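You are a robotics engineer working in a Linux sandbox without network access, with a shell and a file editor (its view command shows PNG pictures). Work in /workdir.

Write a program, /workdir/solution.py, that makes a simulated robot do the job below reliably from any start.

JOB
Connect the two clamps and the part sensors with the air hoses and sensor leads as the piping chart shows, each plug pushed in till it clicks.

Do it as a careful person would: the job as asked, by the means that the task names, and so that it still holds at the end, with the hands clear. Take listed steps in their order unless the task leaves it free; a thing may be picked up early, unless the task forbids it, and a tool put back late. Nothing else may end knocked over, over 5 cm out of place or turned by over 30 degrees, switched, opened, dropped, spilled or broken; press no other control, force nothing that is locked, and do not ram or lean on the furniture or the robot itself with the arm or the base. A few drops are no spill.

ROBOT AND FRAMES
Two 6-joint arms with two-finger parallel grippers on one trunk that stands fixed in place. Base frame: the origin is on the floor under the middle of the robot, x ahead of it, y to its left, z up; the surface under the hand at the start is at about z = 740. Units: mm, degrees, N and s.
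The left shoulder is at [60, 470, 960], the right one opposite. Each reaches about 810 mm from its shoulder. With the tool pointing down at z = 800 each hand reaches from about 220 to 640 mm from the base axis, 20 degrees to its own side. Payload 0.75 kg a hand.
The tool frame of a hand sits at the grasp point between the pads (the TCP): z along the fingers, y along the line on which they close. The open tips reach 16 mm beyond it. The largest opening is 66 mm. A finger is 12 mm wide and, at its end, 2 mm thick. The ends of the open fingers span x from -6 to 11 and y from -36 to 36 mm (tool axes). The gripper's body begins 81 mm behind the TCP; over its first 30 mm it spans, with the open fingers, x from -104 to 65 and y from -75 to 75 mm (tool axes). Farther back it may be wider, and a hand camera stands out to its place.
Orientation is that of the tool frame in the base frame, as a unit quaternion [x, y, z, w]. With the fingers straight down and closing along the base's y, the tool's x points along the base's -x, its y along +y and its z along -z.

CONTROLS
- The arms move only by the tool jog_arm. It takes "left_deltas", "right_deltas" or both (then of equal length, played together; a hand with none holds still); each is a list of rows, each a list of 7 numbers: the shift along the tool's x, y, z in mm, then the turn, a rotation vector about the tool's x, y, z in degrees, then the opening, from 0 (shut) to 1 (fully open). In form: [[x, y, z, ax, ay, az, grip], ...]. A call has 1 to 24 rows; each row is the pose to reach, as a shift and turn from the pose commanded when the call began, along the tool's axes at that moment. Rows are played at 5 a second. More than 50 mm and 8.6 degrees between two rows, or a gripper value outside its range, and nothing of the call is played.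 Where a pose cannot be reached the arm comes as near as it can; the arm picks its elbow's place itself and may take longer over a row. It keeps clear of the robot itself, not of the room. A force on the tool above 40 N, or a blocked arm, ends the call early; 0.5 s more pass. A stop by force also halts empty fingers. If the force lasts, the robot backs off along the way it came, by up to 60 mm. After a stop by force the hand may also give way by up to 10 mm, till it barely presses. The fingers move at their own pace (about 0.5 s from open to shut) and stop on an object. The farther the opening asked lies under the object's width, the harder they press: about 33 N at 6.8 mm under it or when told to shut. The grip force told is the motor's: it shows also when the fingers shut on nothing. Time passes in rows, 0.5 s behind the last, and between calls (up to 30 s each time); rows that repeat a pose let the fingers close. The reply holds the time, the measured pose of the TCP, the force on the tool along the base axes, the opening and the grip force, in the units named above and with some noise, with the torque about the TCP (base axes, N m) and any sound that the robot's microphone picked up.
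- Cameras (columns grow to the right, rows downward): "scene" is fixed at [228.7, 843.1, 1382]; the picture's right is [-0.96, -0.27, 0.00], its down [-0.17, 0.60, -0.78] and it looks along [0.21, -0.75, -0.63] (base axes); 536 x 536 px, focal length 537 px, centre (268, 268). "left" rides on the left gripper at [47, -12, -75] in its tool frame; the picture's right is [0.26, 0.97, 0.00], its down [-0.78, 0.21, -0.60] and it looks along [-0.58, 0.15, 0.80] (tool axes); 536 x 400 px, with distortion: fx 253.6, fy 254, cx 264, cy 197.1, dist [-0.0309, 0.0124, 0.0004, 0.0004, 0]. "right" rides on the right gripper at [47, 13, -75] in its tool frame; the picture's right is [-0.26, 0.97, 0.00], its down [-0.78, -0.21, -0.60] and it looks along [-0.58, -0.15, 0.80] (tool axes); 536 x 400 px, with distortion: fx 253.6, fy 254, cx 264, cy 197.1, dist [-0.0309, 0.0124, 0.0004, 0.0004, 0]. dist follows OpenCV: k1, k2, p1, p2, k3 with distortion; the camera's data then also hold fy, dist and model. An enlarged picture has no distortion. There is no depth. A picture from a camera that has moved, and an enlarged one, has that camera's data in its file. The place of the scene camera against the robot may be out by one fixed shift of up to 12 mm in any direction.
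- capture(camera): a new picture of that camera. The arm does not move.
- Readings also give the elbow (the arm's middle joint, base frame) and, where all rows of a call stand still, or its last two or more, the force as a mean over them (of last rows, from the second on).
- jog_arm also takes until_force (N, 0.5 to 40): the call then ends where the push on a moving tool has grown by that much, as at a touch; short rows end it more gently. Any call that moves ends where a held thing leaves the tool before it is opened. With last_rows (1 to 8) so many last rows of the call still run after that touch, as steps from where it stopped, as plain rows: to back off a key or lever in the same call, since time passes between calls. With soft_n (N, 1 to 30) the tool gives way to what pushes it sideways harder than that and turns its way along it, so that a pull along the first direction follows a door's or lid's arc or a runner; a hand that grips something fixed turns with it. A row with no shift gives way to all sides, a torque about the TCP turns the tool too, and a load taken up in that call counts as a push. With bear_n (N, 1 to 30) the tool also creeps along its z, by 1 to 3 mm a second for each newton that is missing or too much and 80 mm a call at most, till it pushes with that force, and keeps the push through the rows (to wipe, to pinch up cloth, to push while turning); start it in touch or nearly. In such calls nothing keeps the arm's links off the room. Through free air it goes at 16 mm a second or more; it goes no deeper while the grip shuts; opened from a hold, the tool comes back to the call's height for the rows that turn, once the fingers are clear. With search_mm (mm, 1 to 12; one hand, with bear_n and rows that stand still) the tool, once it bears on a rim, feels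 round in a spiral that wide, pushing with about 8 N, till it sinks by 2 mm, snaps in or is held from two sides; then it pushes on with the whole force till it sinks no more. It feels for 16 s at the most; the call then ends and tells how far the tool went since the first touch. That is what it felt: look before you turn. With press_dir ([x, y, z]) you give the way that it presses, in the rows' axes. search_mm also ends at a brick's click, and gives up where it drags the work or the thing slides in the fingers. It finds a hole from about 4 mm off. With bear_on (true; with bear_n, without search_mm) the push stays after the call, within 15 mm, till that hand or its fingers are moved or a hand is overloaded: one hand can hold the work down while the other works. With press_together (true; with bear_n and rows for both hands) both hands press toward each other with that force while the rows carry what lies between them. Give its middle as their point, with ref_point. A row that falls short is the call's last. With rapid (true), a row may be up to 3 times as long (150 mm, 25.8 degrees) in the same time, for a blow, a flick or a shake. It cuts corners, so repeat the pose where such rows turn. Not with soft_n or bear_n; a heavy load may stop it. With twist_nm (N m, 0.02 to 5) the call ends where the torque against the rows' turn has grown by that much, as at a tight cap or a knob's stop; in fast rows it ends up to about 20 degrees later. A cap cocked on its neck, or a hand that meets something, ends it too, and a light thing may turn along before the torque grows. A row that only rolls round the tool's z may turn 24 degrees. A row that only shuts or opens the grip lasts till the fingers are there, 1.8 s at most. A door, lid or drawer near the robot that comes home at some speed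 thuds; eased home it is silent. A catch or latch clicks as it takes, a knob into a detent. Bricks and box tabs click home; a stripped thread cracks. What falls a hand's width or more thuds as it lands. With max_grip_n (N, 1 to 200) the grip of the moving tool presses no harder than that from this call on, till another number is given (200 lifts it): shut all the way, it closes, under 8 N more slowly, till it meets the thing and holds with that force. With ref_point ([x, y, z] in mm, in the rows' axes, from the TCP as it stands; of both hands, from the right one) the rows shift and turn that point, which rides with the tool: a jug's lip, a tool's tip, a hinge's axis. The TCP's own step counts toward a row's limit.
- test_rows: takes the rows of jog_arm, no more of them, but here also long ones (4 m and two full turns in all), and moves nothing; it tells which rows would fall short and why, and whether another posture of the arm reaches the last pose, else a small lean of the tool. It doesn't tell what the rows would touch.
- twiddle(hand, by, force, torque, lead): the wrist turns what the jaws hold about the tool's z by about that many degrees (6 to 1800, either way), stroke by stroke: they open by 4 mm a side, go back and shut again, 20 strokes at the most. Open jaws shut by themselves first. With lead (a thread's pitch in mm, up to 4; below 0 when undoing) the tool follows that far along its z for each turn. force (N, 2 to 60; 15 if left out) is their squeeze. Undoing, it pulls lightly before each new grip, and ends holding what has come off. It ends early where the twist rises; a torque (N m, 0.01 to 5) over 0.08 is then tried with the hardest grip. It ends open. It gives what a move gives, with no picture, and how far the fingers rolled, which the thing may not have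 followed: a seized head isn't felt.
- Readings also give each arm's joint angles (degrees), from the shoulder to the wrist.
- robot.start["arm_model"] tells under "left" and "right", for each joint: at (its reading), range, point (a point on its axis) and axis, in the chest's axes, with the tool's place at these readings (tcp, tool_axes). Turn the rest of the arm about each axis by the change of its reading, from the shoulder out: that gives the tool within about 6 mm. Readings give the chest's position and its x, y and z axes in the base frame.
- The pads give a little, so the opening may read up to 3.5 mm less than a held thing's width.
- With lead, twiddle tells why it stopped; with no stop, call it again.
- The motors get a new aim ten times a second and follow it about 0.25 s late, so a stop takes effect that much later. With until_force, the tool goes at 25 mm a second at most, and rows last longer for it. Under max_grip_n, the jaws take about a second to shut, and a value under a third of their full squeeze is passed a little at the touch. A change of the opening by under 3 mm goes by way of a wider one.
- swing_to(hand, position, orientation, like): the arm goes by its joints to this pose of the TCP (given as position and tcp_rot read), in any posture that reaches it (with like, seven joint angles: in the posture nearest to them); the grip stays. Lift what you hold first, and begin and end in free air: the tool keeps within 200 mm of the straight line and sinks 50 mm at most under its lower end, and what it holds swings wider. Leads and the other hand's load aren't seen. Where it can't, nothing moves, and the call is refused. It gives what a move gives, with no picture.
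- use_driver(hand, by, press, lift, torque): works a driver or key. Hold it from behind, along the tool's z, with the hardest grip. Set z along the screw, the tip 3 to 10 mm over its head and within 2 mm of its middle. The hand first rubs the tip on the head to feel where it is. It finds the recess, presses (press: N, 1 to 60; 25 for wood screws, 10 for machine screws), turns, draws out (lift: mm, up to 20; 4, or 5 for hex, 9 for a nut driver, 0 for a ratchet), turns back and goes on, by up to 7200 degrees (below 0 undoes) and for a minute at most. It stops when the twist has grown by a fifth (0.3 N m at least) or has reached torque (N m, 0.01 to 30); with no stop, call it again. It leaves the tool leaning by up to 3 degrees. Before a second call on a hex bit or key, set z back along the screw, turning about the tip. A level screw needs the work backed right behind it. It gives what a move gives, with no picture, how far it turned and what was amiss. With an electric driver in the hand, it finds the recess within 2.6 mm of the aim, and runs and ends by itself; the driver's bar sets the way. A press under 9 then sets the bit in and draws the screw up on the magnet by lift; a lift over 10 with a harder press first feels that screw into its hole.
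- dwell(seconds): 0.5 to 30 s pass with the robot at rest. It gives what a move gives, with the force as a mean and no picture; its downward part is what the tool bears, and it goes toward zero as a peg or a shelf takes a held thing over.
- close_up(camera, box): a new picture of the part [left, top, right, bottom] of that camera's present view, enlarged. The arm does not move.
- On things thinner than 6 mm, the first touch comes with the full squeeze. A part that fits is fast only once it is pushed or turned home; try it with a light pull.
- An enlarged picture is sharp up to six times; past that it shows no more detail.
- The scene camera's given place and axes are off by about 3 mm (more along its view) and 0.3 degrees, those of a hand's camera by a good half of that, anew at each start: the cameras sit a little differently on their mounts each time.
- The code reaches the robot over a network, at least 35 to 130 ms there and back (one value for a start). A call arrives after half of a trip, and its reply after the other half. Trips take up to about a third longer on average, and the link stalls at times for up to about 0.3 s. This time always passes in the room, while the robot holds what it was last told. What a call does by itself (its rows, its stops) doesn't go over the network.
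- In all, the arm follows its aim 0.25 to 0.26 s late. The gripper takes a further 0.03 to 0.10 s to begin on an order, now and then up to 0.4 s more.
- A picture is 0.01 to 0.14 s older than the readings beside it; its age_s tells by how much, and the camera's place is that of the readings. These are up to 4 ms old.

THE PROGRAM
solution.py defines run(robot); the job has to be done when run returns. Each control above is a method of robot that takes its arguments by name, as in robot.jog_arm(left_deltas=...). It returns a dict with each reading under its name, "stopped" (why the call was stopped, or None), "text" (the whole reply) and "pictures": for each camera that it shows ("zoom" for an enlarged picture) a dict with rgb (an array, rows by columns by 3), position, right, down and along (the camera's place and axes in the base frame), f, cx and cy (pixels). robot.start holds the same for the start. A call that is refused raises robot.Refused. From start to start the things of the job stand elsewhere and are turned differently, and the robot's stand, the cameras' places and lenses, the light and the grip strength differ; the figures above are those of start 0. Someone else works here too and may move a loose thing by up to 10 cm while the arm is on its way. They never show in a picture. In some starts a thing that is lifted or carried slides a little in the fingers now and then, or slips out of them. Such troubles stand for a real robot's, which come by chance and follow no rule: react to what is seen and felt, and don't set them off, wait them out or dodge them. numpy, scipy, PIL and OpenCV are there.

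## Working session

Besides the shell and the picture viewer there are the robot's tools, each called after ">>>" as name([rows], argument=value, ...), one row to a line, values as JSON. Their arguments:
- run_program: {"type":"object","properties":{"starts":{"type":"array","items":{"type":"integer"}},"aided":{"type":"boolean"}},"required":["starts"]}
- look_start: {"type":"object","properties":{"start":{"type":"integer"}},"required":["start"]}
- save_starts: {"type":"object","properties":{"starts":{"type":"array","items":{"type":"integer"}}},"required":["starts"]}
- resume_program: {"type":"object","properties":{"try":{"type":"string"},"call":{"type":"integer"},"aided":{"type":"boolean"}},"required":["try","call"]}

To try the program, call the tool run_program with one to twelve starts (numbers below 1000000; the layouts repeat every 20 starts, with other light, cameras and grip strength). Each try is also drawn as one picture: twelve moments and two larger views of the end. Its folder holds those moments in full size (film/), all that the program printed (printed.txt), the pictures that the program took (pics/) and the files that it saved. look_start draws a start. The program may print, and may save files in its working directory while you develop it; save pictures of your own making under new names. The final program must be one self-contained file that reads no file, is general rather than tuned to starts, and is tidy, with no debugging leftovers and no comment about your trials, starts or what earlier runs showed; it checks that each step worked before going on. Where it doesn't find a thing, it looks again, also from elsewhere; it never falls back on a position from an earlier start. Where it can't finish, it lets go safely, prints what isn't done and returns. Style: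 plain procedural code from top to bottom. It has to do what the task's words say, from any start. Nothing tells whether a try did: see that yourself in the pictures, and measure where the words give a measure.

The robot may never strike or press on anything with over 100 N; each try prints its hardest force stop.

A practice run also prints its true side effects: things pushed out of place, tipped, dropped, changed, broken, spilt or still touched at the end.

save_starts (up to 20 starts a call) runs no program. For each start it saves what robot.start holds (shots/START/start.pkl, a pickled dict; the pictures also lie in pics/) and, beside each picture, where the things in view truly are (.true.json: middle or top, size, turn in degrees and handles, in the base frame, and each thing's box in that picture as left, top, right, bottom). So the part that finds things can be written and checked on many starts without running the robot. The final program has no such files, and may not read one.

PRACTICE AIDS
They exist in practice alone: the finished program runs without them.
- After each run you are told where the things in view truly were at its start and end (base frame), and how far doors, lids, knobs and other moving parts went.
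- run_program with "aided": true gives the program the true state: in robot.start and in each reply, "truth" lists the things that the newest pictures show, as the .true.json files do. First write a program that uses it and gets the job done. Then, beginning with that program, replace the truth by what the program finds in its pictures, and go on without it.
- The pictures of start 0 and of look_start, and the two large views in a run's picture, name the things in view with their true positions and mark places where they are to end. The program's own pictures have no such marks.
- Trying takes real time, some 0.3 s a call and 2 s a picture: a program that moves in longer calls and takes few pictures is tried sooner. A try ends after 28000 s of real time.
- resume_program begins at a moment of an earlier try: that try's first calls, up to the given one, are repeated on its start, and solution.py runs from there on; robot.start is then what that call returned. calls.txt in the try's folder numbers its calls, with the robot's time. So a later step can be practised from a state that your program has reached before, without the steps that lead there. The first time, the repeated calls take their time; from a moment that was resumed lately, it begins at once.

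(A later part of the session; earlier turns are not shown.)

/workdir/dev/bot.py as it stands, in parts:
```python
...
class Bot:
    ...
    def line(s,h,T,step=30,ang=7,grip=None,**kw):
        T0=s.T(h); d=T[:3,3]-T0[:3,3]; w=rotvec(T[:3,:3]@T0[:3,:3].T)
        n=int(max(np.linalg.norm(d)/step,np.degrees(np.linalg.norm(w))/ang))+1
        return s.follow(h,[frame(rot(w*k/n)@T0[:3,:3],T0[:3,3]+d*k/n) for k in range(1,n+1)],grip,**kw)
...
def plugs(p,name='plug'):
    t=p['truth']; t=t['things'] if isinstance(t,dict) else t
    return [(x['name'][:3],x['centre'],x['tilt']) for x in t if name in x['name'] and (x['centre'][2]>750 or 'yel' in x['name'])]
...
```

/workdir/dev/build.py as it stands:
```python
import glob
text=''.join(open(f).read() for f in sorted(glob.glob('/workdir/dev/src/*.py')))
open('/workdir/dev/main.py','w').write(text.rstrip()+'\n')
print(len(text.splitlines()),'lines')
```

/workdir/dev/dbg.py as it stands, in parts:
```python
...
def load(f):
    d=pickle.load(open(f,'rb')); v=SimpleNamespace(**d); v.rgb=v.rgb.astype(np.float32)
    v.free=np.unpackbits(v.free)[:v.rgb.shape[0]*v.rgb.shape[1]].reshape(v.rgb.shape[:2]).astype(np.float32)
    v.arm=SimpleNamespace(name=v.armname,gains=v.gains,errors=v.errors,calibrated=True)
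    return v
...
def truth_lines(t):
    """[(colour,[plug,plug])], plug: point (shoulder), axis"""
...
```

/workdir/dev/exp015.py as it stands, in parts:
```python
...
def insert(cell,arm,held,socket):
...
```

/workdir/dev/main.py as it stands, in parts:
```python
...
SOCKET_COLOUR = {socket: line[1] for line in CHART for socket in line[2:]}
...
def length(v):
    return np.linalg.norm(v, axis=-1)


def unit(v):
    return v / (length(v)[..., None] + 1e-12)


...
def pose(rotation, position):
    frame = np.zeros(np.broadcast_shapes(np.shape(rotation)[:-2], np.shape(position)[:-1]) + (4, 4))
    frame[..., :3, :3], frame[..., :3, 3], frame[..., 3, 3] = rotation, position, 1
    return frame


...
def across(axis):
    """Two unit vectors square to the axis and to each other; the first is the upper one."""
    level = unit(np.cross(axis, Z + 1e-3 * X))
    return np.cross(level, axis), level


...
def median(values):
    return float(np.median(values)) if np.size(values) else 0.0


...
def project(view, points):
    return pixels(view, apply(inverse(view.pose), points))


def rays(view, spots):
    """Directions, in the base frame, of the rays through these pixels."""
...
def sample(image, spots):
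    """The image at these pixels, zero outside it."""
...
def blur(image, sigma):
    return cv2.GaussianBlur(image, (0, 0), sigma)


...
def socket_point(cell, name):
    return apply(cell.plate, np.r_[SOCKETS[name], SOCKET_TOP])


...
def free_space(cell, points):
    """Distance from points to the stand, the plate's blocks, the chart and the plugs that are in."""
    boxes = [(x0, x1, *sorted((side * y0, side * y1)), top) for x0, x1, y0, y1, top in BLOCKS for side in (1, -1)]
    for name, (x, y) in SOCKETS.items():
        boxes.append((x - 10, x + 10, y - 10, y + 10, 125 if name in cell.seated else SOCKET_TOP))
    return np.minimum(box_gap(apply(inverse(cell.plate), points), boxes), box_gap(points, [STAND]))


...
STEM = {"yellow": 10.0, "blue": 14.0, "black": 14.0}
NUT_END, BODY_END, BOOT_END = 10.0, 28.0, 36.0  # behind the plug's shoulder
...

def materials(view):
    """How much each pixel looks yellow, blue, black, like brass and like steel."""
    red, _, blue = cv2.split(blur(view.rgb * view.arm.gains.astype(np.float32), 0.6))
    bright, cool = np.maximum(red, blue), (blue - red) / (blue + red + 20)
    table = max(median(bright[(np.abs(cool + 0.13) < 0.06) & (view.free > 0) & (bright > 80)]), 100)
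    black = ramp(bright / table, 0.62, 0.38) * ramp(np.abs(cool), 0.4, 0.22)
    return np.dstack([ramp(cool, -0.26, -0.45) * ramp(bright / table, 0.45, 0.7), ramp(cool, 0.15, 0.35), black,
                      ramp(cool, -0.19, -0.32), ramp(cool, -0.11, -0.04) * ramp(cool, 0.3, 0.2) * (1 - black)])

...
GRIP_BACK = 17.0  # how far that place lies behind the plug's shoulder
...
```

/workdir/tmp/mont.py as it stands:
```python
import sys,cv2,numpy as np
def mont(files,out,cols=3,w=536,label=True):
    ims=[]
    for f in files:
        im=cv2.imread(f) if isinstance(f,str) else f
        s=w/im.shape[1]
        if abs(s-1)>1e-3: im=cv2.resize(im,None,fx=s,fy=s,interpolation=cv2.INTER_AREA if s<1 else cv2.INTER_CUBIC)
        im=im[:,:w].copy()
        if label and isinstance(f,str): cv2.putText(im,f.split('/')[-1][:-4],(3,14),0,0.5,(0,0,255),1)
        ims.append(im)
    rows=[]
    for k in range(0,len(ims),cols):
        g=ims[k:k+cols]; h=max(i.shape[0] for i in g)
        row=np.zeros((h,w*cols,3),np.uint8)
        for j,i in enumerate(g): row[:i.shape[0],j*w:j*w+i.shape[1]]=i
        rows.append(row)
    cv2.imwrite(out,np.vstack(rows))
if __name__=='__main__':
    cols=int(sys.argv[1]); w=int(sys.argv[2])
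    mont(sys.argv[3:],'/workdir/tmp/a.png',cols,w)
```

View /workdir/tmp/a.png

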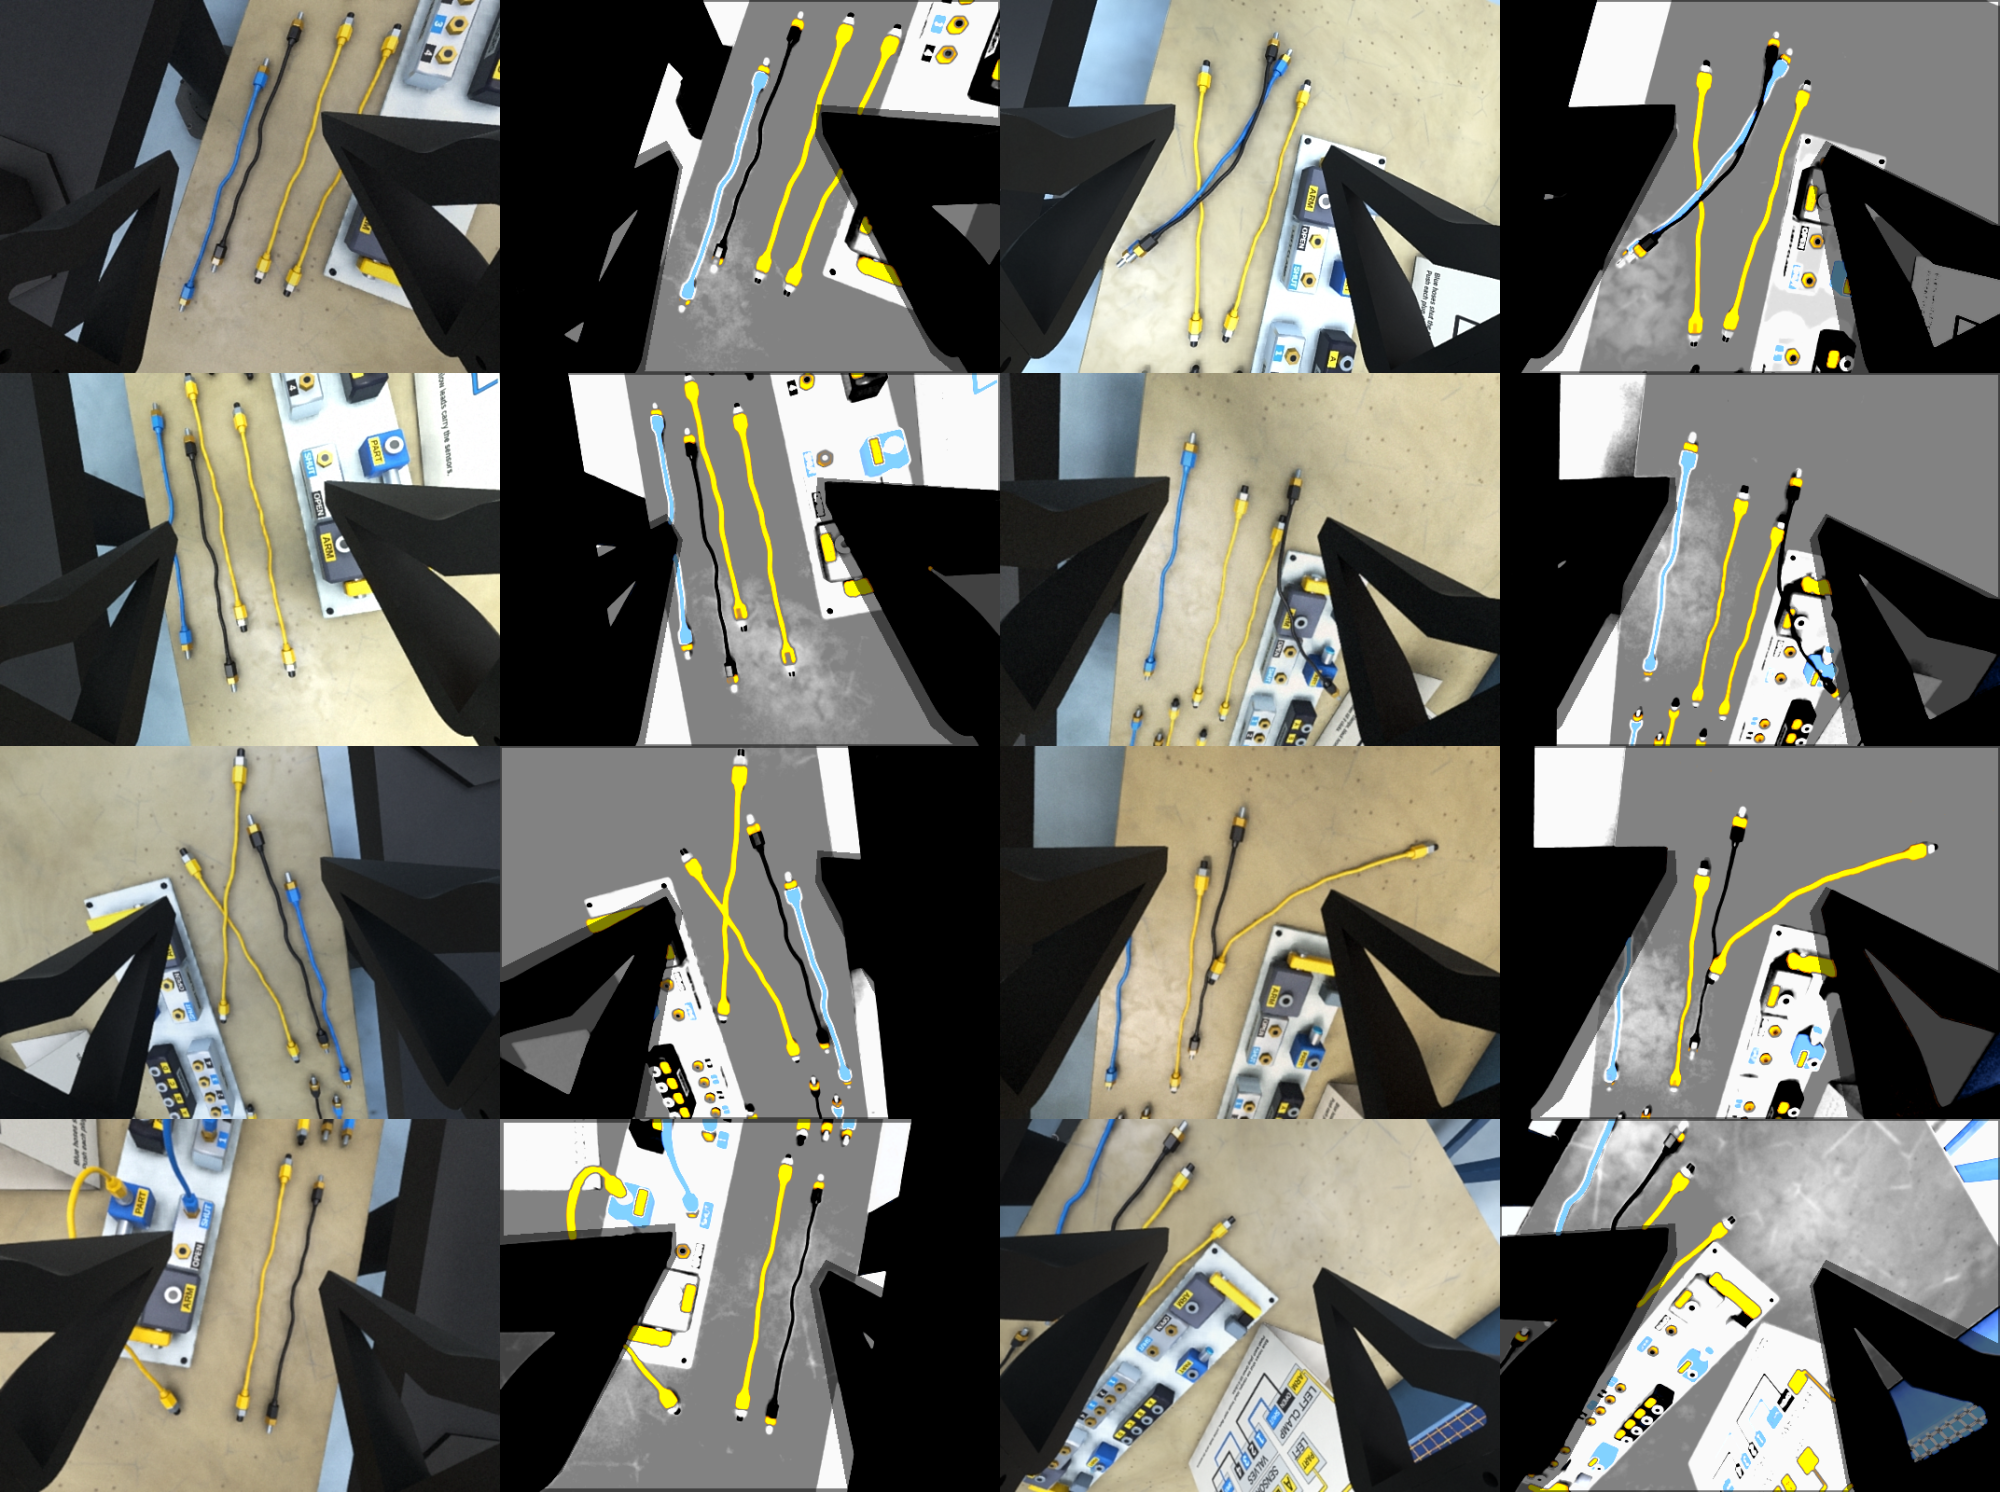

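```bash
cd /workdir && cat > dev/src/60_plugs.py <<'E'

# ---------------------------------------------------------------- finding plugs and following their lines

BRASS, STEEL = 3, 4
PARTS = {"yellow": [0, STEEL, 2], "blue": [1, BRASS, STEEL], "black": [2, BRASS, STEEL]}  # body, nut, stem
LINE_LENGTH = {"yellow": 315.0, "blue": 305.0, "black": 305.0}
# Tests for a plug: places along it, places to the side, height towards the camera, part, whether it shows, weight.
PLUG_TESTS = [
    ((-13, -19, -25), (-5, 0, 5), 6, 0, True, 1.0), ((-14, -24), (-13, 13), 0, 0, False, 0.6),
    ((-7, -3), (-5, 0, 5), 6, 1, True, 0.6), ((-5,), (-13, 13), 0, 1, False, 0.15),
    ((4.5, 8), (0,), 3, 2, True, 0.4), ((-6, -3), (-4, 4), 6, 0, False, 0.5),
    ((-34, -40, -46), (0,), 1, 0, True, 0.5), ((-42,), (-9, 9), 0, 0, False, 0.3),
]
BENDS = np.array([(size * np.cos(angle), size * np.sin(angle)) for size, count in ((0, 1), (0.12, 6), (0.28, 8), (0.5, 8))
                  for angle in np.arange(count) * 2 * np.pi / count])


def ramp(values, low, high):
    return np.clip((values - low) / (high - low), 0, 1)


def disc(radius):
    return cv2.getStructuringElement(cv2.MORPH_ELLIPSE, (2 * radius + 1,) * 2)


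def materials(view):
    """How much each pixel looks yellow, blue, black, like brass and like steel."""
    if not hasattr(view, "materials"):
        red, _, blue = cv2.split(blur(view.rgb * view.arm.gains.astype(np.float32), 0.6))
        bright, cool = np.maximum(red, blue), (blue - red) / (blue + red + 20)
        table = max(median(bright[(np.abs(cool + 0.13) < 0.06) & (view.free > 0) & (bright > 80)]), 100)
        black = ramp(bright / table, 0.68, 0.42) * ramp(np.abs(cool), 0.4, 0.22)
        view.materials = np.dstack([
            ramp(cool, -0.22, -0.42) * ramp(bright / table, 0.45, 0.7), ramp(cool, 0.12, 0.3), black,
            ramp(cool, -0.18, -0.3), ramp(cool, -0.11, -0.04) * ramp(cool, 0.3, 0.2) * (1 - black)])
    return view.materials


def support_gap(cell, points):
    """Distance from points to the nearest thing that could bear them."""
    return np.minimum(free_space(cell, points), points[..., 2] - cell.place[2])


def plug_likeness(view, colour, middles, axes):
    """How much the picture looks like a plug with its body's middle and its axis there, and how well it would show."""
    image = np.dstack([materials(view)[..., PARTS[colour]], view.free])
    ways = view.pose[:3, 3] - middles
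    sides = np.cross(axes, unit(ways))
    frames = np.stack([axes, unit(sides), np.cross(unit(sides), axes)], -2)
    likeness, shown = 1.0, np.minimum(1, length(sides) / 0.7) * np.minimum(1, 380 / length(ways))
    for along, beside, out, part, present, weight in PLUG_TESTS:
        places = np.array([(a + GRIP_BACK, b, out) for a in along for b in beside])
        values = sample(image, project(view, middles[..., None, :] + places @ frames)).mean(-2)
        share = values[..., part] if present else 1 - values[..., part]
        likeness = likeness * (0.08 + 0.92 * (share * values[..., 3] + 0.6 * (1 - values[..., 3]))) ** weight
        shown = shown * values[..., 3] ** (2 * weight)
    return likeness, shown


def plug_score(cell, views, colour, middles, axes):
    """How well such plugs agree with all the views. A plug that rests on something is likelier."""
    likeness, shown = np.moveaxis([plug_likeness(view, colour, middles, axes) for view in views], 1, 0)
    gap = np.minimum(support_gap(cell, middles + (GRIP_BACK + 8) * axes) - 5, support_gap(cell, middles) - 8)
    prior = 1 - np.minimum(0.25, 0.01 * np.maximum(gap - 3, 0)) - np.minimum(0.7, 0.06 * np.maximum(-gap - 1, 0))
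    return (likeness * shown).sum(0) / (shown.sum(0) + 0.25) * prior * (1 - 0.06 * np.abs(axes[..., 2]) - 0.2 * axes[..., 2].clip(0))


def plug_seeds(view, colour):
    """Rays through the blobs that could be bodies of plugs."""
    body, nut = (materials(view)[..., part] for part in PARTS[colour][:2])
    blobs = (blur(body, 4) - blur(body, 10)) * cv2.dilate(blur(nut * (1 - body), 1.5), disc(16)) * view.free
    rows, columns = np.nonzero((blobs == cv2.dilate(blobs, disc(4))) & (blobs > 0.07))
    best = np.argsort(-blobs[rows, columns])[:40]
    return rays(view, np.c_[columns, rows][best].astype(float))


def distinct(points, scores, distance):
    """Indices of the best-scoring points that lie so far from all better ones."""
    kept = []
    for index in np.argsort(-scores):
        if all(length(points[index] - points[other]) > distance for other in kept):
            kept.append(index)
    return kept


def find_plugs(cell, views, colour):
    """The loose plugs of a colour that the views show: shoulder, axis and score of each."""
    headings, tilts = np.radians(np.mgrid[0:360:15, 0:61:30].reshape(2, -1))
    ways = np.c_[np.cos(headings) * np.cos(tilts), np.sin(headings) * np.cos(tilts), -np.sin(tilts)]
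    heights = cell.place[2] + np.array([8, 16, 24, 32, 43, 55, 68, 82, 100, 125])
    seeds = []
    for view in views:
        for ray in plug_seeds(view, colour):
            middles = view.pose[:3, 3] + ray * ((heights - view.pose[2, 3]) / min(ray[2], -0.2))[:, None]
            likeness, shown = plug_likeness(view, colour, middles[1] + 0 * ways, ways)
            tried = np.argsort(-likeness * shown)[:8]
            if likeness[tried[0]] > 0.1:
                options = np.concatenate(np.broadcast_arrays(middles[:, None], ways[tried]), -1).reshape(-1, 6)
                scores = plug_score(cell, views, colour, options[:, :3], options[:, 3:])
                seeds.append(np.r_[options[scores.argmax()], scores.max()])
    if not seeds:
        return []
    seeds = np.array(seeds)
    best = seeds[distinct(seeds[:, :3], seeds[:, 6], 5)[:24], :6]
    noise = np.random.default_rng(0).normal(size=(8, 120, 6)) * [3, 3, 5, 0.2, 0.2, 0.3]
    noise[:, 0] = 0
    for shake, size in zip(noise, (1, 1, 0.7, 0.7, 0.5, 0.4, 0.3, 0.2)):
        options = best[:, None] + size * shake
        options[..., 3:] = unit(options[..., 3:])
        scores = plug_score(cell, views, colour, options[..., :3], options[..., 3:])
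        best = np.take_along_axis(options, np.argsort(-scores)[:, :5, None], 1).mean(1)
    scores = scores.max(1)
    return [SimpleNamespace(colour=colour, axis=unit(best[k, 3:]), point=best[k, :3] + GRIP_BACK * unit(best[k, 3:]),
                            score=scores[k]) for k in distinct(best[:, :3], scores, 15) if scores[k] > 0.15]


def line_maps(view, colour):
    """For each pixel: how much it speaks for a line of that colour (-1 to 1), and whether it is free."""
    own = materials(view)[..., PARTS[colour][0]]
    broad = cv2.morphologyEx(own, cv2.MORPH_OPEN, disc(9))
    thin = blur(cv2.dilate(own - broad, disc(1)), 1.3)
    other = np.delete(materials(view)[..., :3], PARTS[colour][0], 2).max(2)
    return np.dstack([np.maximum(2 * thin - 1 + broad, 0.6 * other - 1) * view.free, view.free])


def trace(cell, views, plug):
    """Follows a line from a plug to the middle of its length. Gives its likely courses and their scores."""
    maps, step = [line_maps(view, plug.colour) for view in views], LINE_LENGTH[plug.colour] / 30
    courses, ways, scores = (plug.point - BOOT_END * plug.axis)[None, None], -plug.axis[None], np.zeros(1)
    for _ in range(15):
        ways = unit(ways[:, None] + BENDS @ np.stack(across(ways), 1)).reshape(-1, 3)
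        parents = np.repeat(np.arange(len(courses)), len(BENDS))
        points = courses[parents, -1] + step * ways
        both = np.array([points, points - step / 2 * ways])
        votes, seen = sum(sample(image, project(view, both)).mean(0) for view, image in zip(views, maps)).T
        scores = (scores[:, None] - 3 * (BENDS ** 2).sum(1)).ravel() + votes / np.maximum(seen, 1.6)
        scores -= 0.3 * np.maximum(0, cell.place[2] - points[:, 2])
        order = np.argsort(-scores)
        _, first = np.unique((points[order] // 4) @ [1e6, 1e3, 1], return_index=True)
        kept = order[np.sort(first)[:500]]
        courses, ways, scores = np.concatenate([courses[parents[kept]], points[kept, None]], 1), ways[kept], scores[kept]
    return courses, scores


def join(one, other):
    """The best course of a line between two traced plugs, its score, and by how much it falls short of their own best."""
    (first, first_scores), (second, second_scores) = one.trace, other.trace
    gaps = first[:, None, -1] - second[:, -1]
    kinks = unit(first[:, -1] - first[:, -2])[:, None] + unit(second[:, -1] - second[:, -2])
    scores = first_scores[:, None] + second_scores - (gaps ** 2).sum(2) / 15 ** 2 - 2 * (kinks ** 2).sum(2)
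    i, j = np.unravel_index(scores.argmax(), scores.shape)
    return SimpleNamespace(ends=(one, other), course=np.vstack([first[i], second[j, ::-1]]), score=scores[i, j],
                           doubt=first_scores[0] + second_scores[0] - scores[i, j])
E
python3 dev/build.py; cat > tmp/t8.py <<'E'
import sys,glob; sys.path.insert(0,'/workdir/dev'); sys.path.insert(0,'/workdir/tmp')
from dbg import *
from mont import mont
def mkcell(views):
    v=views[-1]; P=v.plate; return SimpleNamespace(plate=P,place=np.r_[P[:3,3],0],seated=list(getattr(v,'seated',[])))
ims=[]
for a in sys.argv[2:]:
    r,ns=a.split(':'); views=[load(f'runs/{r}/v{int(n):03d}.pkl') for n in ns.split(',')]; cell=mkcell(views)
    T=[p for v in views for c,l in truth_lines(v.truth) for p in l]
    out=[v.rgb[:,:,::-1].astype(np.uint8).copy() for v in views]
    print(a)
    for c in STEM:
        t=time.time(); P=find_plugs(cell,views,c); t1=time.time()-t
        for p in P:
            k=min([q for q in T if q.colour==c],key=lambda q:length(q.point-p.point),default=None)
            print('  ',c,round(p.score,2),p.point.round().tolist(),p.axis.round(2).tolist(),'' if k is None or length(k.point-p.point)>25 else f'err {p.point-k.point} {np.degrees(np.arccos(p.axis@k.axis)):.0f}')
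        ends=[p for p in P if p.score>0.25]+[SimpleNamespace(colour=c,point=socket_point(cell,s),axis=-Z,score=1) for s in cell.seated if SOCKET_COLOUR[s]==c]
        t=time.time()
        for p in ends: p.trace=trace(cell,views,p)
        J=sorted([join(p,q) for i,p in enumerate(ends) for q in ends[:i]],key=lambda j:-j.score)
        print('    t',round(t1,1),round(time.time()-t,1),[( [id(e) for e in ends].index(id(j.ends[0])),[id(e) for e in ends].index(id(j.ends[1])),round(j.score,1),round(j.doubt,1)) for j in J if j.score>-3])
        for v,im in zip(views,out):
            for j in J:
                if j.score>3: cv2.polylines(im,[project(v,j.course).round().astype(np.int32)],False,(0,0,255) if j.doubt<5 else (255,0,255),1)
            for p in P:
                s=project(v,np.array([p.point+10*p.axis,p.point-28*p.axis])).round().astype(int).tolist()
                cv2.line(im,s[0],s[1],(0,255,0),1); cv2.putText(im,f'{p.score*100:.0f}',(s[0][0]+6,s[0][1]),0,0.4,(0,0,255),1)
    ims+=out
mont(ims,'tmp/a.png',int(sys.argv[1]),500)
E
timeout 300 python3 tmp/t8.py 4 015_start5:24,25 015_start5:54,55 012_start0:24,25 011_start14:15,16
```

```text
1144 lines
015_start5:24,25
   yellow 0.83 [353.0, 417.0, 748.0] [0.02, 1.0, -0.02] err [ 2.1  4.5 -0.1] 1
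   yellow 0.75 [446.0, 422.0, 750.0] [-0.53, 0.76, -0.37] err [1.  3.9 2. ] 2
   yellow 0.74 [358.0, 34.0, 750.0] [0.02, -1.0, 0.02] err [2.7 4.7 1.8] 1
   yellow 0.38 [581.0, 129.0, 757.0] [-0.06, -0.01, -1.0] 
   yellow 0.2 [446.0, 297.0, 798.0] [0.19, 0.25, -0.95] 
   yellow 0.19 [447.0, 328.0, 791.0] [-0.69, -0.47, -0.55] 
    t 0.9 0.7 [(2, 0, np.float64(27.4), np.float64(0.0)), (4, 1, np.float64(6.9), np.float64(7.3)), (4, 3, np.float64(0.9), np.float64(12.3)), (3, 1, np.float64(0.4), np.float64(13.7))]
   blue 0.73 [252.0, 26.0, 749.0] [-0.0, -1.0, 0.05] err [1.9 2.  1.3] 3
   blue 0.59 [257.0, 382.0, 790.0] [-0.01, 0.99, -0.15] 
   blue 0.16 [460.0, 181.0, 798.0] [0.65, -0.31, -0.69] 
    t 0.5 0.2 [(1, 0, np.float64(24.0), np.float64(0.2))]
   black 0.86 [305.0, 425.0, 750.0] [0.01, 1.0, 0.0] err [1.6 2.6 2.1] 0
   black 0.81 [301.0, 55.0, 751.0] [0.03, -0.98, 0.2] err [2.5 4.6 3.5] 11
   black 0.37 [457.0, 350.0, 815.0] [0.61, 0.79, -0.03] 
   black 0.27 [450.0, 263.0, 797.0] [0.32, -0.94, 0.09] 
    t 0.8 0.5 [(1, 0, np.float64(26.9), np.float64(0.2)), (3, 2, np.float64(7.0), np.float64(4.1))]
015_start5:54,55
   yellow 0.86 [356.0, 33.0, 748.0] [-0.03, -1.0, -0.01] err [1.3 3.9 0.2] 2
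   yellow 0.79 [352.0, 416.0, 749.0] [-0.03, 1.0, -0.03] err [1.2 3.1 1.5] 3
   yellow 0.67 [446.0, 421.0, 748.0] [-0.53, 0.75, -0.4] err [1.  3.4 0.3] 2
   yellow 0.47 [342.0, -16.0, 752.0] [-0.1, 0.34, -0.94] 
   yellow 0.37 [460.0, 246.0, 795.0] [0.25, -0.92, -0.3] 
   yellow 0.24 [461.0, 324.0, 792.0] [-0.75, 0.17, -0.64] 
   yellow 0.24 [449.0, 291.0, 798.0] [-0.19, 0.84, -0.5] 
   yellow 0.22 [527.0, 185.0, 847.0] [-0.23, -0.04, -0.97] 
   yellow 0.21 [542.0, 59.0, 799.0] [0.99, -0.08, -0.09] 
   yellow 0.17 [457.0, 300.0, 842.0] [0.12, 0.93, 0.35] 
   yellow 0.16 [531.0, 148.0, 784.0] [0.11, -0.86, -0.5] 
    t 0.9 0.9 [(1, 0, np.float64(27.4), np.float64(0.1)), (5, 2, np.float64(2.3), np.float64(15.3))]
   blue 0.35 [458.0, 193.0, 840.0] [-0.48, 0.87, 0.1] 
   blue 0.32 [529.0, 182.0, 807.0] [-0.38, -0.5, -0.78] 
   blue 0.24 [271.0, -41.0, 755.0] [-0.25, 0.25, -0.93] err [ 2.3 -0.6  7.4] 76
   blue 0.24 [529.0, 157.0, 794.0] [0.37, -0.86, -0.34] 
   blue 0.21 [551.0, 153.0, 807.0] [0.84, -0.51, -0.19] 
   blue 0.2 [511.0, 120.0, 858.0] [0.59, -0.77, -0.23] 
   blue 0.18 [456.0, 64.0, 804.0] [0.48, 0.17, -0.86] 
   blue 0.17 [453.0, 62.0, 838.0] [-0.29, -0.03, -0.96] 
    t 0.7 0.5 [(2, 0, np.float64(10.2), np.float64(9.7)), (3, 0, np.float64(8.5), np.float64(11.2)), (2, 1, np.float64(4.3), np.float64(7.9)), (3, 2, np.float64(3.5), np.float64(14.3))]
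   black 0.83 [307.0, 423.0, 750.0] [0.05, 0.99, 0.11] err [2.6 2.5 2.1] 7
   black 0.63 [302.0, 55.0, 751.0] [0.02, -0.99, 0.11] err [3.2 5.7 3.4] 6
   black 0.26 [525.0, 31.0, 805.0] [0.51, -0.82, -0.27] 
   black 0.23 [496.0, 40.0, 857.0] [-0.25, -0.82, -0.51] 
    t 0.9 0.4 [(1, 0, np.float64(26.2), np.float64(0.2))]
012_start0:24,25
   yellow 0.8 [393.0, -381.0, 747.0] [0.3, -0.95, -0.03] 
   yellow 0.76 [413.0, -111.0, 749.0] [0.32, 0.95, 0.0] 
   yellow 0.7 [290.0, -474.0, 750.0] [-0.28, -0.96, -0.01] 
   yellow 0.67 [306.0, -8.0, 750.0] [-0.06, 1.0, -0.01] 
   yellow 0.38 [448.0, -245.0, 793.0] [0.16, 0.91, -0.38] 
   yellow 0.34 [418.0, 58.0, 794.0] [-0.05, 0.31, -0.95] 
   yellow 0.24 [449.0, -324.0, 803.0] [-0.59, 0.06, -0.81] 
   yellow 0.2 [522.0, -40.0, 801.0] [0.78, -0.14, -0.6] 
   yellow 0.15 [454.0, -224.0, 745.0] [0.08, 0.98, -0.16] 
    t 1.1 0.9 [(3, 0, np.float64(27.5), np.float64(0.1)), (2, 1, np.float64(26.3), np.float64(0.2)), (1, 0, np.float64(10.0), np.float64(17.8)), (3, 1, np.float64(-2.7), np.float64(30.2))]
   blue 0.58 [262.0, -313.0, 796.0] [0.04, -0.79, -0.61] 
   blue 0.53 [226.0, 62.0, 749.0] [-0.06, 0.99, 0.1] err [-6.4  5.5  1.2] 6
   blue 0.21 [234.0, -6.0, 805.0] [-0.08, 1.0, 0.05] 
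   blue 0.17 [459.0, -54.0, 807.0] [0.42, -0.84, 0.35] 
    t 0.5 0.2 []
   black 0.78 [294.0, -393.0, 749.0] [0.15, -0.99, -0.01] 
   black 0.5 [284.0, 54.0, 756.0] [-0.01, -0.21, -0.98] err [-5.1  2.4  7.6] 78
   black 0.31 [285.0, -96.0, 821.0] [-0.08, 1.0, 0.02] 
   black 0.3 [258.0, -93.0, 821.0] [-0.05, 1.0, 0.05] 
   black 0.29 [528.0, -3.0, 801.0] [0.15, 0.98, -0.1] 
   black 0.26 [528.0, 31.0, 801.0] [0.12, 0.99, -0.08] 
   black 0.22 [512.0, 34.0, 801.0] [0.52, 0.84, 0.13] 
   black 0.17 [494.0, -311.0, 800.0] [0.96, 0.07, -0.29] 
   black 0.15 [434.0, -260.0, 792.0] [-0.39, -0.91, -0.1] 
    t 1.0 0.8 [(3, 0, np.float64(10.5), np.float64(6.7)), (5, 4, np.float64(8.8), np.float64(7.8)), (2, 0, np.float64(6.1), np.float64(9.3)), (3, 2, np.float64(0.4), np.float64(8.0))]
011_start14:15,16
   yellow 0.82 [329.0, 365.0, 748.0] [-0.1, 0.99, -0.07] err [ 5.2  0.  -0.3] 4
   yellow 0.72 [480.0, 380.0, 747.0] [0.11, 0.99, -0.05] err [ 4.7 -1.6 -0.6] 3
   yellow 0.62 [438.0, -2.0, 749.0] [-0.11, -0.99, -0.01] err [ 0.5 -2.3  0.9] 1
   yellow 0.56 [395.0, -13.0, 750.0] [0.15, -0.99, 0.01] err [ 2.2 -1.1  1.6] 1
   yellow 0.18 [363.0, 190.0, 747.0] [0.36, -0.93, -0.05] 
    t 1.0 0.5 [(2, 1, np.float64(27.3), np.float64(0.1)), (3, 0, np.float64(24.3), np.float64(0.4)), (3, 2, np.float64(11.7), np.float64(15.2)), (2, 0, np.float64(-1.0), np.float64(25.9)), (3, 1, np.float64(-2.4), np.float64(29.6))]
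   blue 0.76 [442.0, 414.0, 751.0] [0.33, 0.94, 0.03] err [ 6.9 -1.4  2.3] 2
   blue 0.28 [558.0, 124.0, 812.0] [0.25, -0.96, 0.09] 
   blue 0.17 [608.0, 65.0, 755.0] [-0.62, -0.78, -0.04] 
    t 0.5 0.2 []
   black 0.64 [419.0, 434.0, 750.0] [-0.02, 1.0, 0.01] err [ 7.4 -1.1  2.9] 4
   black 0.51 [298.0, 95.0, 760.0] [-0.59, -0.8, 0.1] err [ 3.9 -1.7 -4.1] 3
   black 0.42 [510.0, 288.0, 803.0] [0.65, 0.73, -0.22] 
   black 0.19 [499.0, 194.0, 796.0] [0.33, -0.94, 0.06] 
    t 1.0 0.4 [(1, 0, np.float64(26.8), np.float64(0.1))]
```

View /workdir/tmp/a.png

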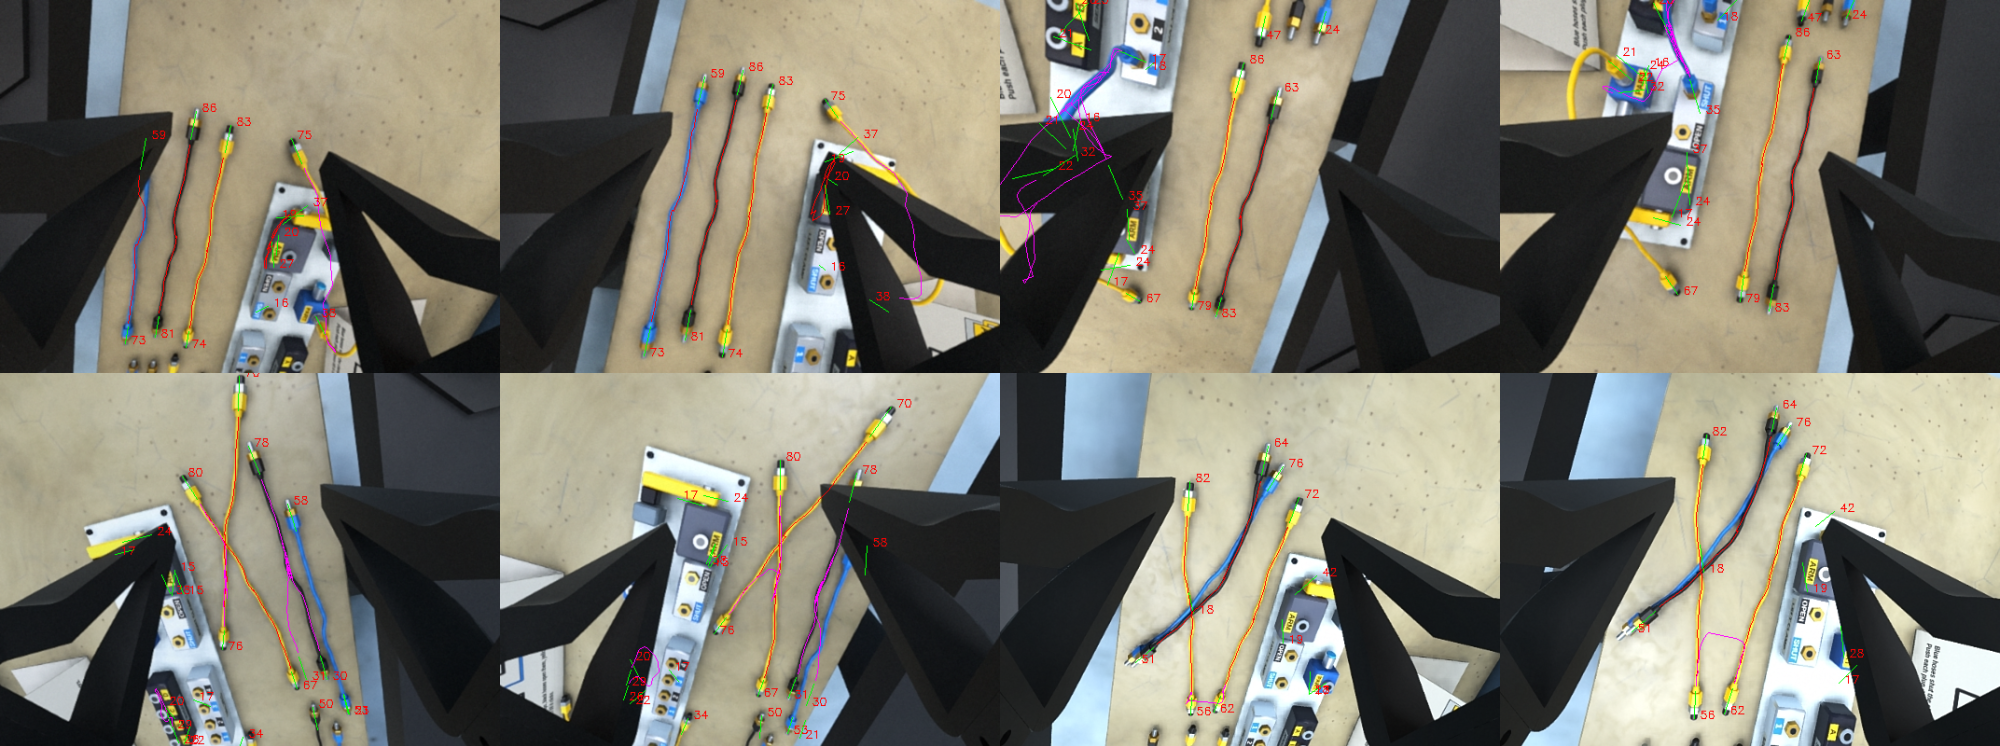

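```bash
cd /workdir && cat dev/exp016.py; cat runs/017_start5/log.txt | cut -c1-260 | head -40; tail -n 22 runs/017_start5/calls.txt | cut -c1-200; grep -l swing_to dev/*.py; cat runs/017_start5/printed.txt | cut -c1-600 | head -30
```

```text
import sys; sys.path.insert(0,'/workdir/dev')
from dbg import *
from exp015 import look
def state(cell,arm,held,mouth,tag):
    look(cell,arm,held,SOCKET,mouth,3,tag); r=cell.reply
    print(tag,'tip',tip_of(arm,held)-mouth,'tilt',np.degrees((arm.tool@held.frame)[:2,2]),'lean',np.degrees(np.arctan2(*held.frame[[0,2],2])).round(1),'F',r[arm.name+'_wrist_force'],'t',r['time'])
def run(robot):
    global SOCKET
    watchdog(200); hook(); t=robot.start['time']
    RUN,CALL,SOCKET=('015_start5',97,'left SHUT') if t<170 else ('015_start10',176,'1')
    cell,arm,held=resume(robot,RUN,CALL)
    mouth=look(cell,arm,held,SOCKET,socket_point(cell,SOCKET),6,'in'); state(cell,arm,held,mouth,'begin')
    for force in (15,20,26):
        down=(arm.tool[:3,:3].T@-Z).tolist()
        r=M.jog(cell,arm,np.array([arm.aim]*8),bear_n=force,soft_n=1,press_dir=down)
        print(force,'heard',r.get('heard'),r['stopped'],r[arm.name+'_wrist_force']); heard=r.get('heard'); print([l for l in r['text'].split('\n') if not l.startswith(('left','right','chest','truth'))][:6])
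        state(cell,arm,held,mouth,'push')
        if heard: break
    r=take_reply(cell,cell.robot.dwell(seconds=0.5)); print('dwell',r[arm.name+'_wrist_force'],tip_of(arm,held)-mouth)
    a=arm.tool.copy(); M.set_opening(cell,arm,27); print('opened',arm.tool[:3,3]-a[:3,3],cell.reply[arm.name+'_wrist_force'])
    cell.seated[SOCKET]=held.colour; M.withdraw(cell,arm); print(open('log.txt').read().split('\n')[-2])
[c1 v1 236s]   held 0.61 [31.7  1.  22.6] [70.  -0.3] w 16.0
[c1 v1 236s]   socket 0.71 (array([-1. , -1.1, -0. ]), 'TIP', array([-1.2, -0.5, -3.1]))
[c2 v2 240s]   held 0.62 [31.8  0.9 22.5] [70.  -0.4] w 16.0
[c2 v2 240s]   socket 0.72 (array([-1.1, -1.2, -0. ]), 'TIP', array([-1.3, -0.6, -3.1]))
[c4 v3 254s]   held 0.56 [32.4  1.9 20. ] [73.2  0.2] w 14.8
[c4 v3 254s]   socket 0.47 (array([-0.8, -1.3, -0.1]), 'TIP', array([ -0.4,   0.2, -12.4]))
[c5 v3 263s]   reply jog_arm None | heard snap []
[c6 v4 264s]   held 0.6 [32.7  1.3 19.2] [75.3  0.5] w 14.6
[c6 v4 264s]   socket 0.49 (array([-0.9, -1.4, -0.2]), 'TIP', array([ -0.7,  -0.4, -14.1]))
[c10 v4 276s]   drive left [388.0, 150.0, 843.0] len 80 err [-9.3, 3.1, -24.7] dq [-1.25, 3.93, 0.19, 0.51, 1.2, -4.41] q [-69.0, 41.0, 113.0, 92.0, 70.0, -154.0] F [2.0, -3.8, -5.3]
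86 139.6 s jog_arm
87 139.7 s close_up
88 145.4 s jog_arm
89 146.3 s jog_arm
90 146.4 s close_up
91 147.7 s jog_arm
92 148.5 s jog_arm
93 148.6 s close_up
94 149.4 s jog_arm
95 150.2 s jog_arm
96 151.2 s jog_arm
97 151.3 s close_up
98 151.4 s close_up
99 151.8 s close_up
100 154.0 s jog_arm
101 154.1 s close_up
102 156.5 s jog_arm
103 156.6 s close_up
104 158.0 s dwell
105 159.8 s jog_arm
106 160.8 s jog_arm
107 162.8 s jog_arm
begin tip [-1.3 -0.6 -3.1] tilt [-0.4 -0.3] lean 70.0 F [-3.0, 4.4, 3.3] t 151.3
15 heard None None [-2.4, 4.3, 11.9]
['time: 154.0']
push tip [ -0.1   0.  -12.5] tilt [-1.9 -1. ] lean 73.2 F [-2.4, 4.3, 11.9] t 154.0
20 heard snap None [-3.9, 1.7, 18.6]
['time: 156.5', 'heard: snap']
push tip [ -0.5  -0.7 -14.3] tilt [-2.7 -1.6] lean 75.3 F [-3.9, 1.7, 18.6] t 156.5
dwell [-3.3, 3.5, 19.9] [ -0.4  -0.8 -14.3]
opened [-0.4  0.  -0.2] [1.3, 0.1, -0.9]
[c10 v4 276s]   drive left [388.0, 150.0, 843.0] len 80 err [-9.3, 3.1, -24.7] dq [-1.25, 3.93, 0.19, 0.51, 1.2, -4.41] q [-69.0, 41.0, 113.0, 92.0, 70.0, -154.0] F [2.0, -3.8, -5.3]
```

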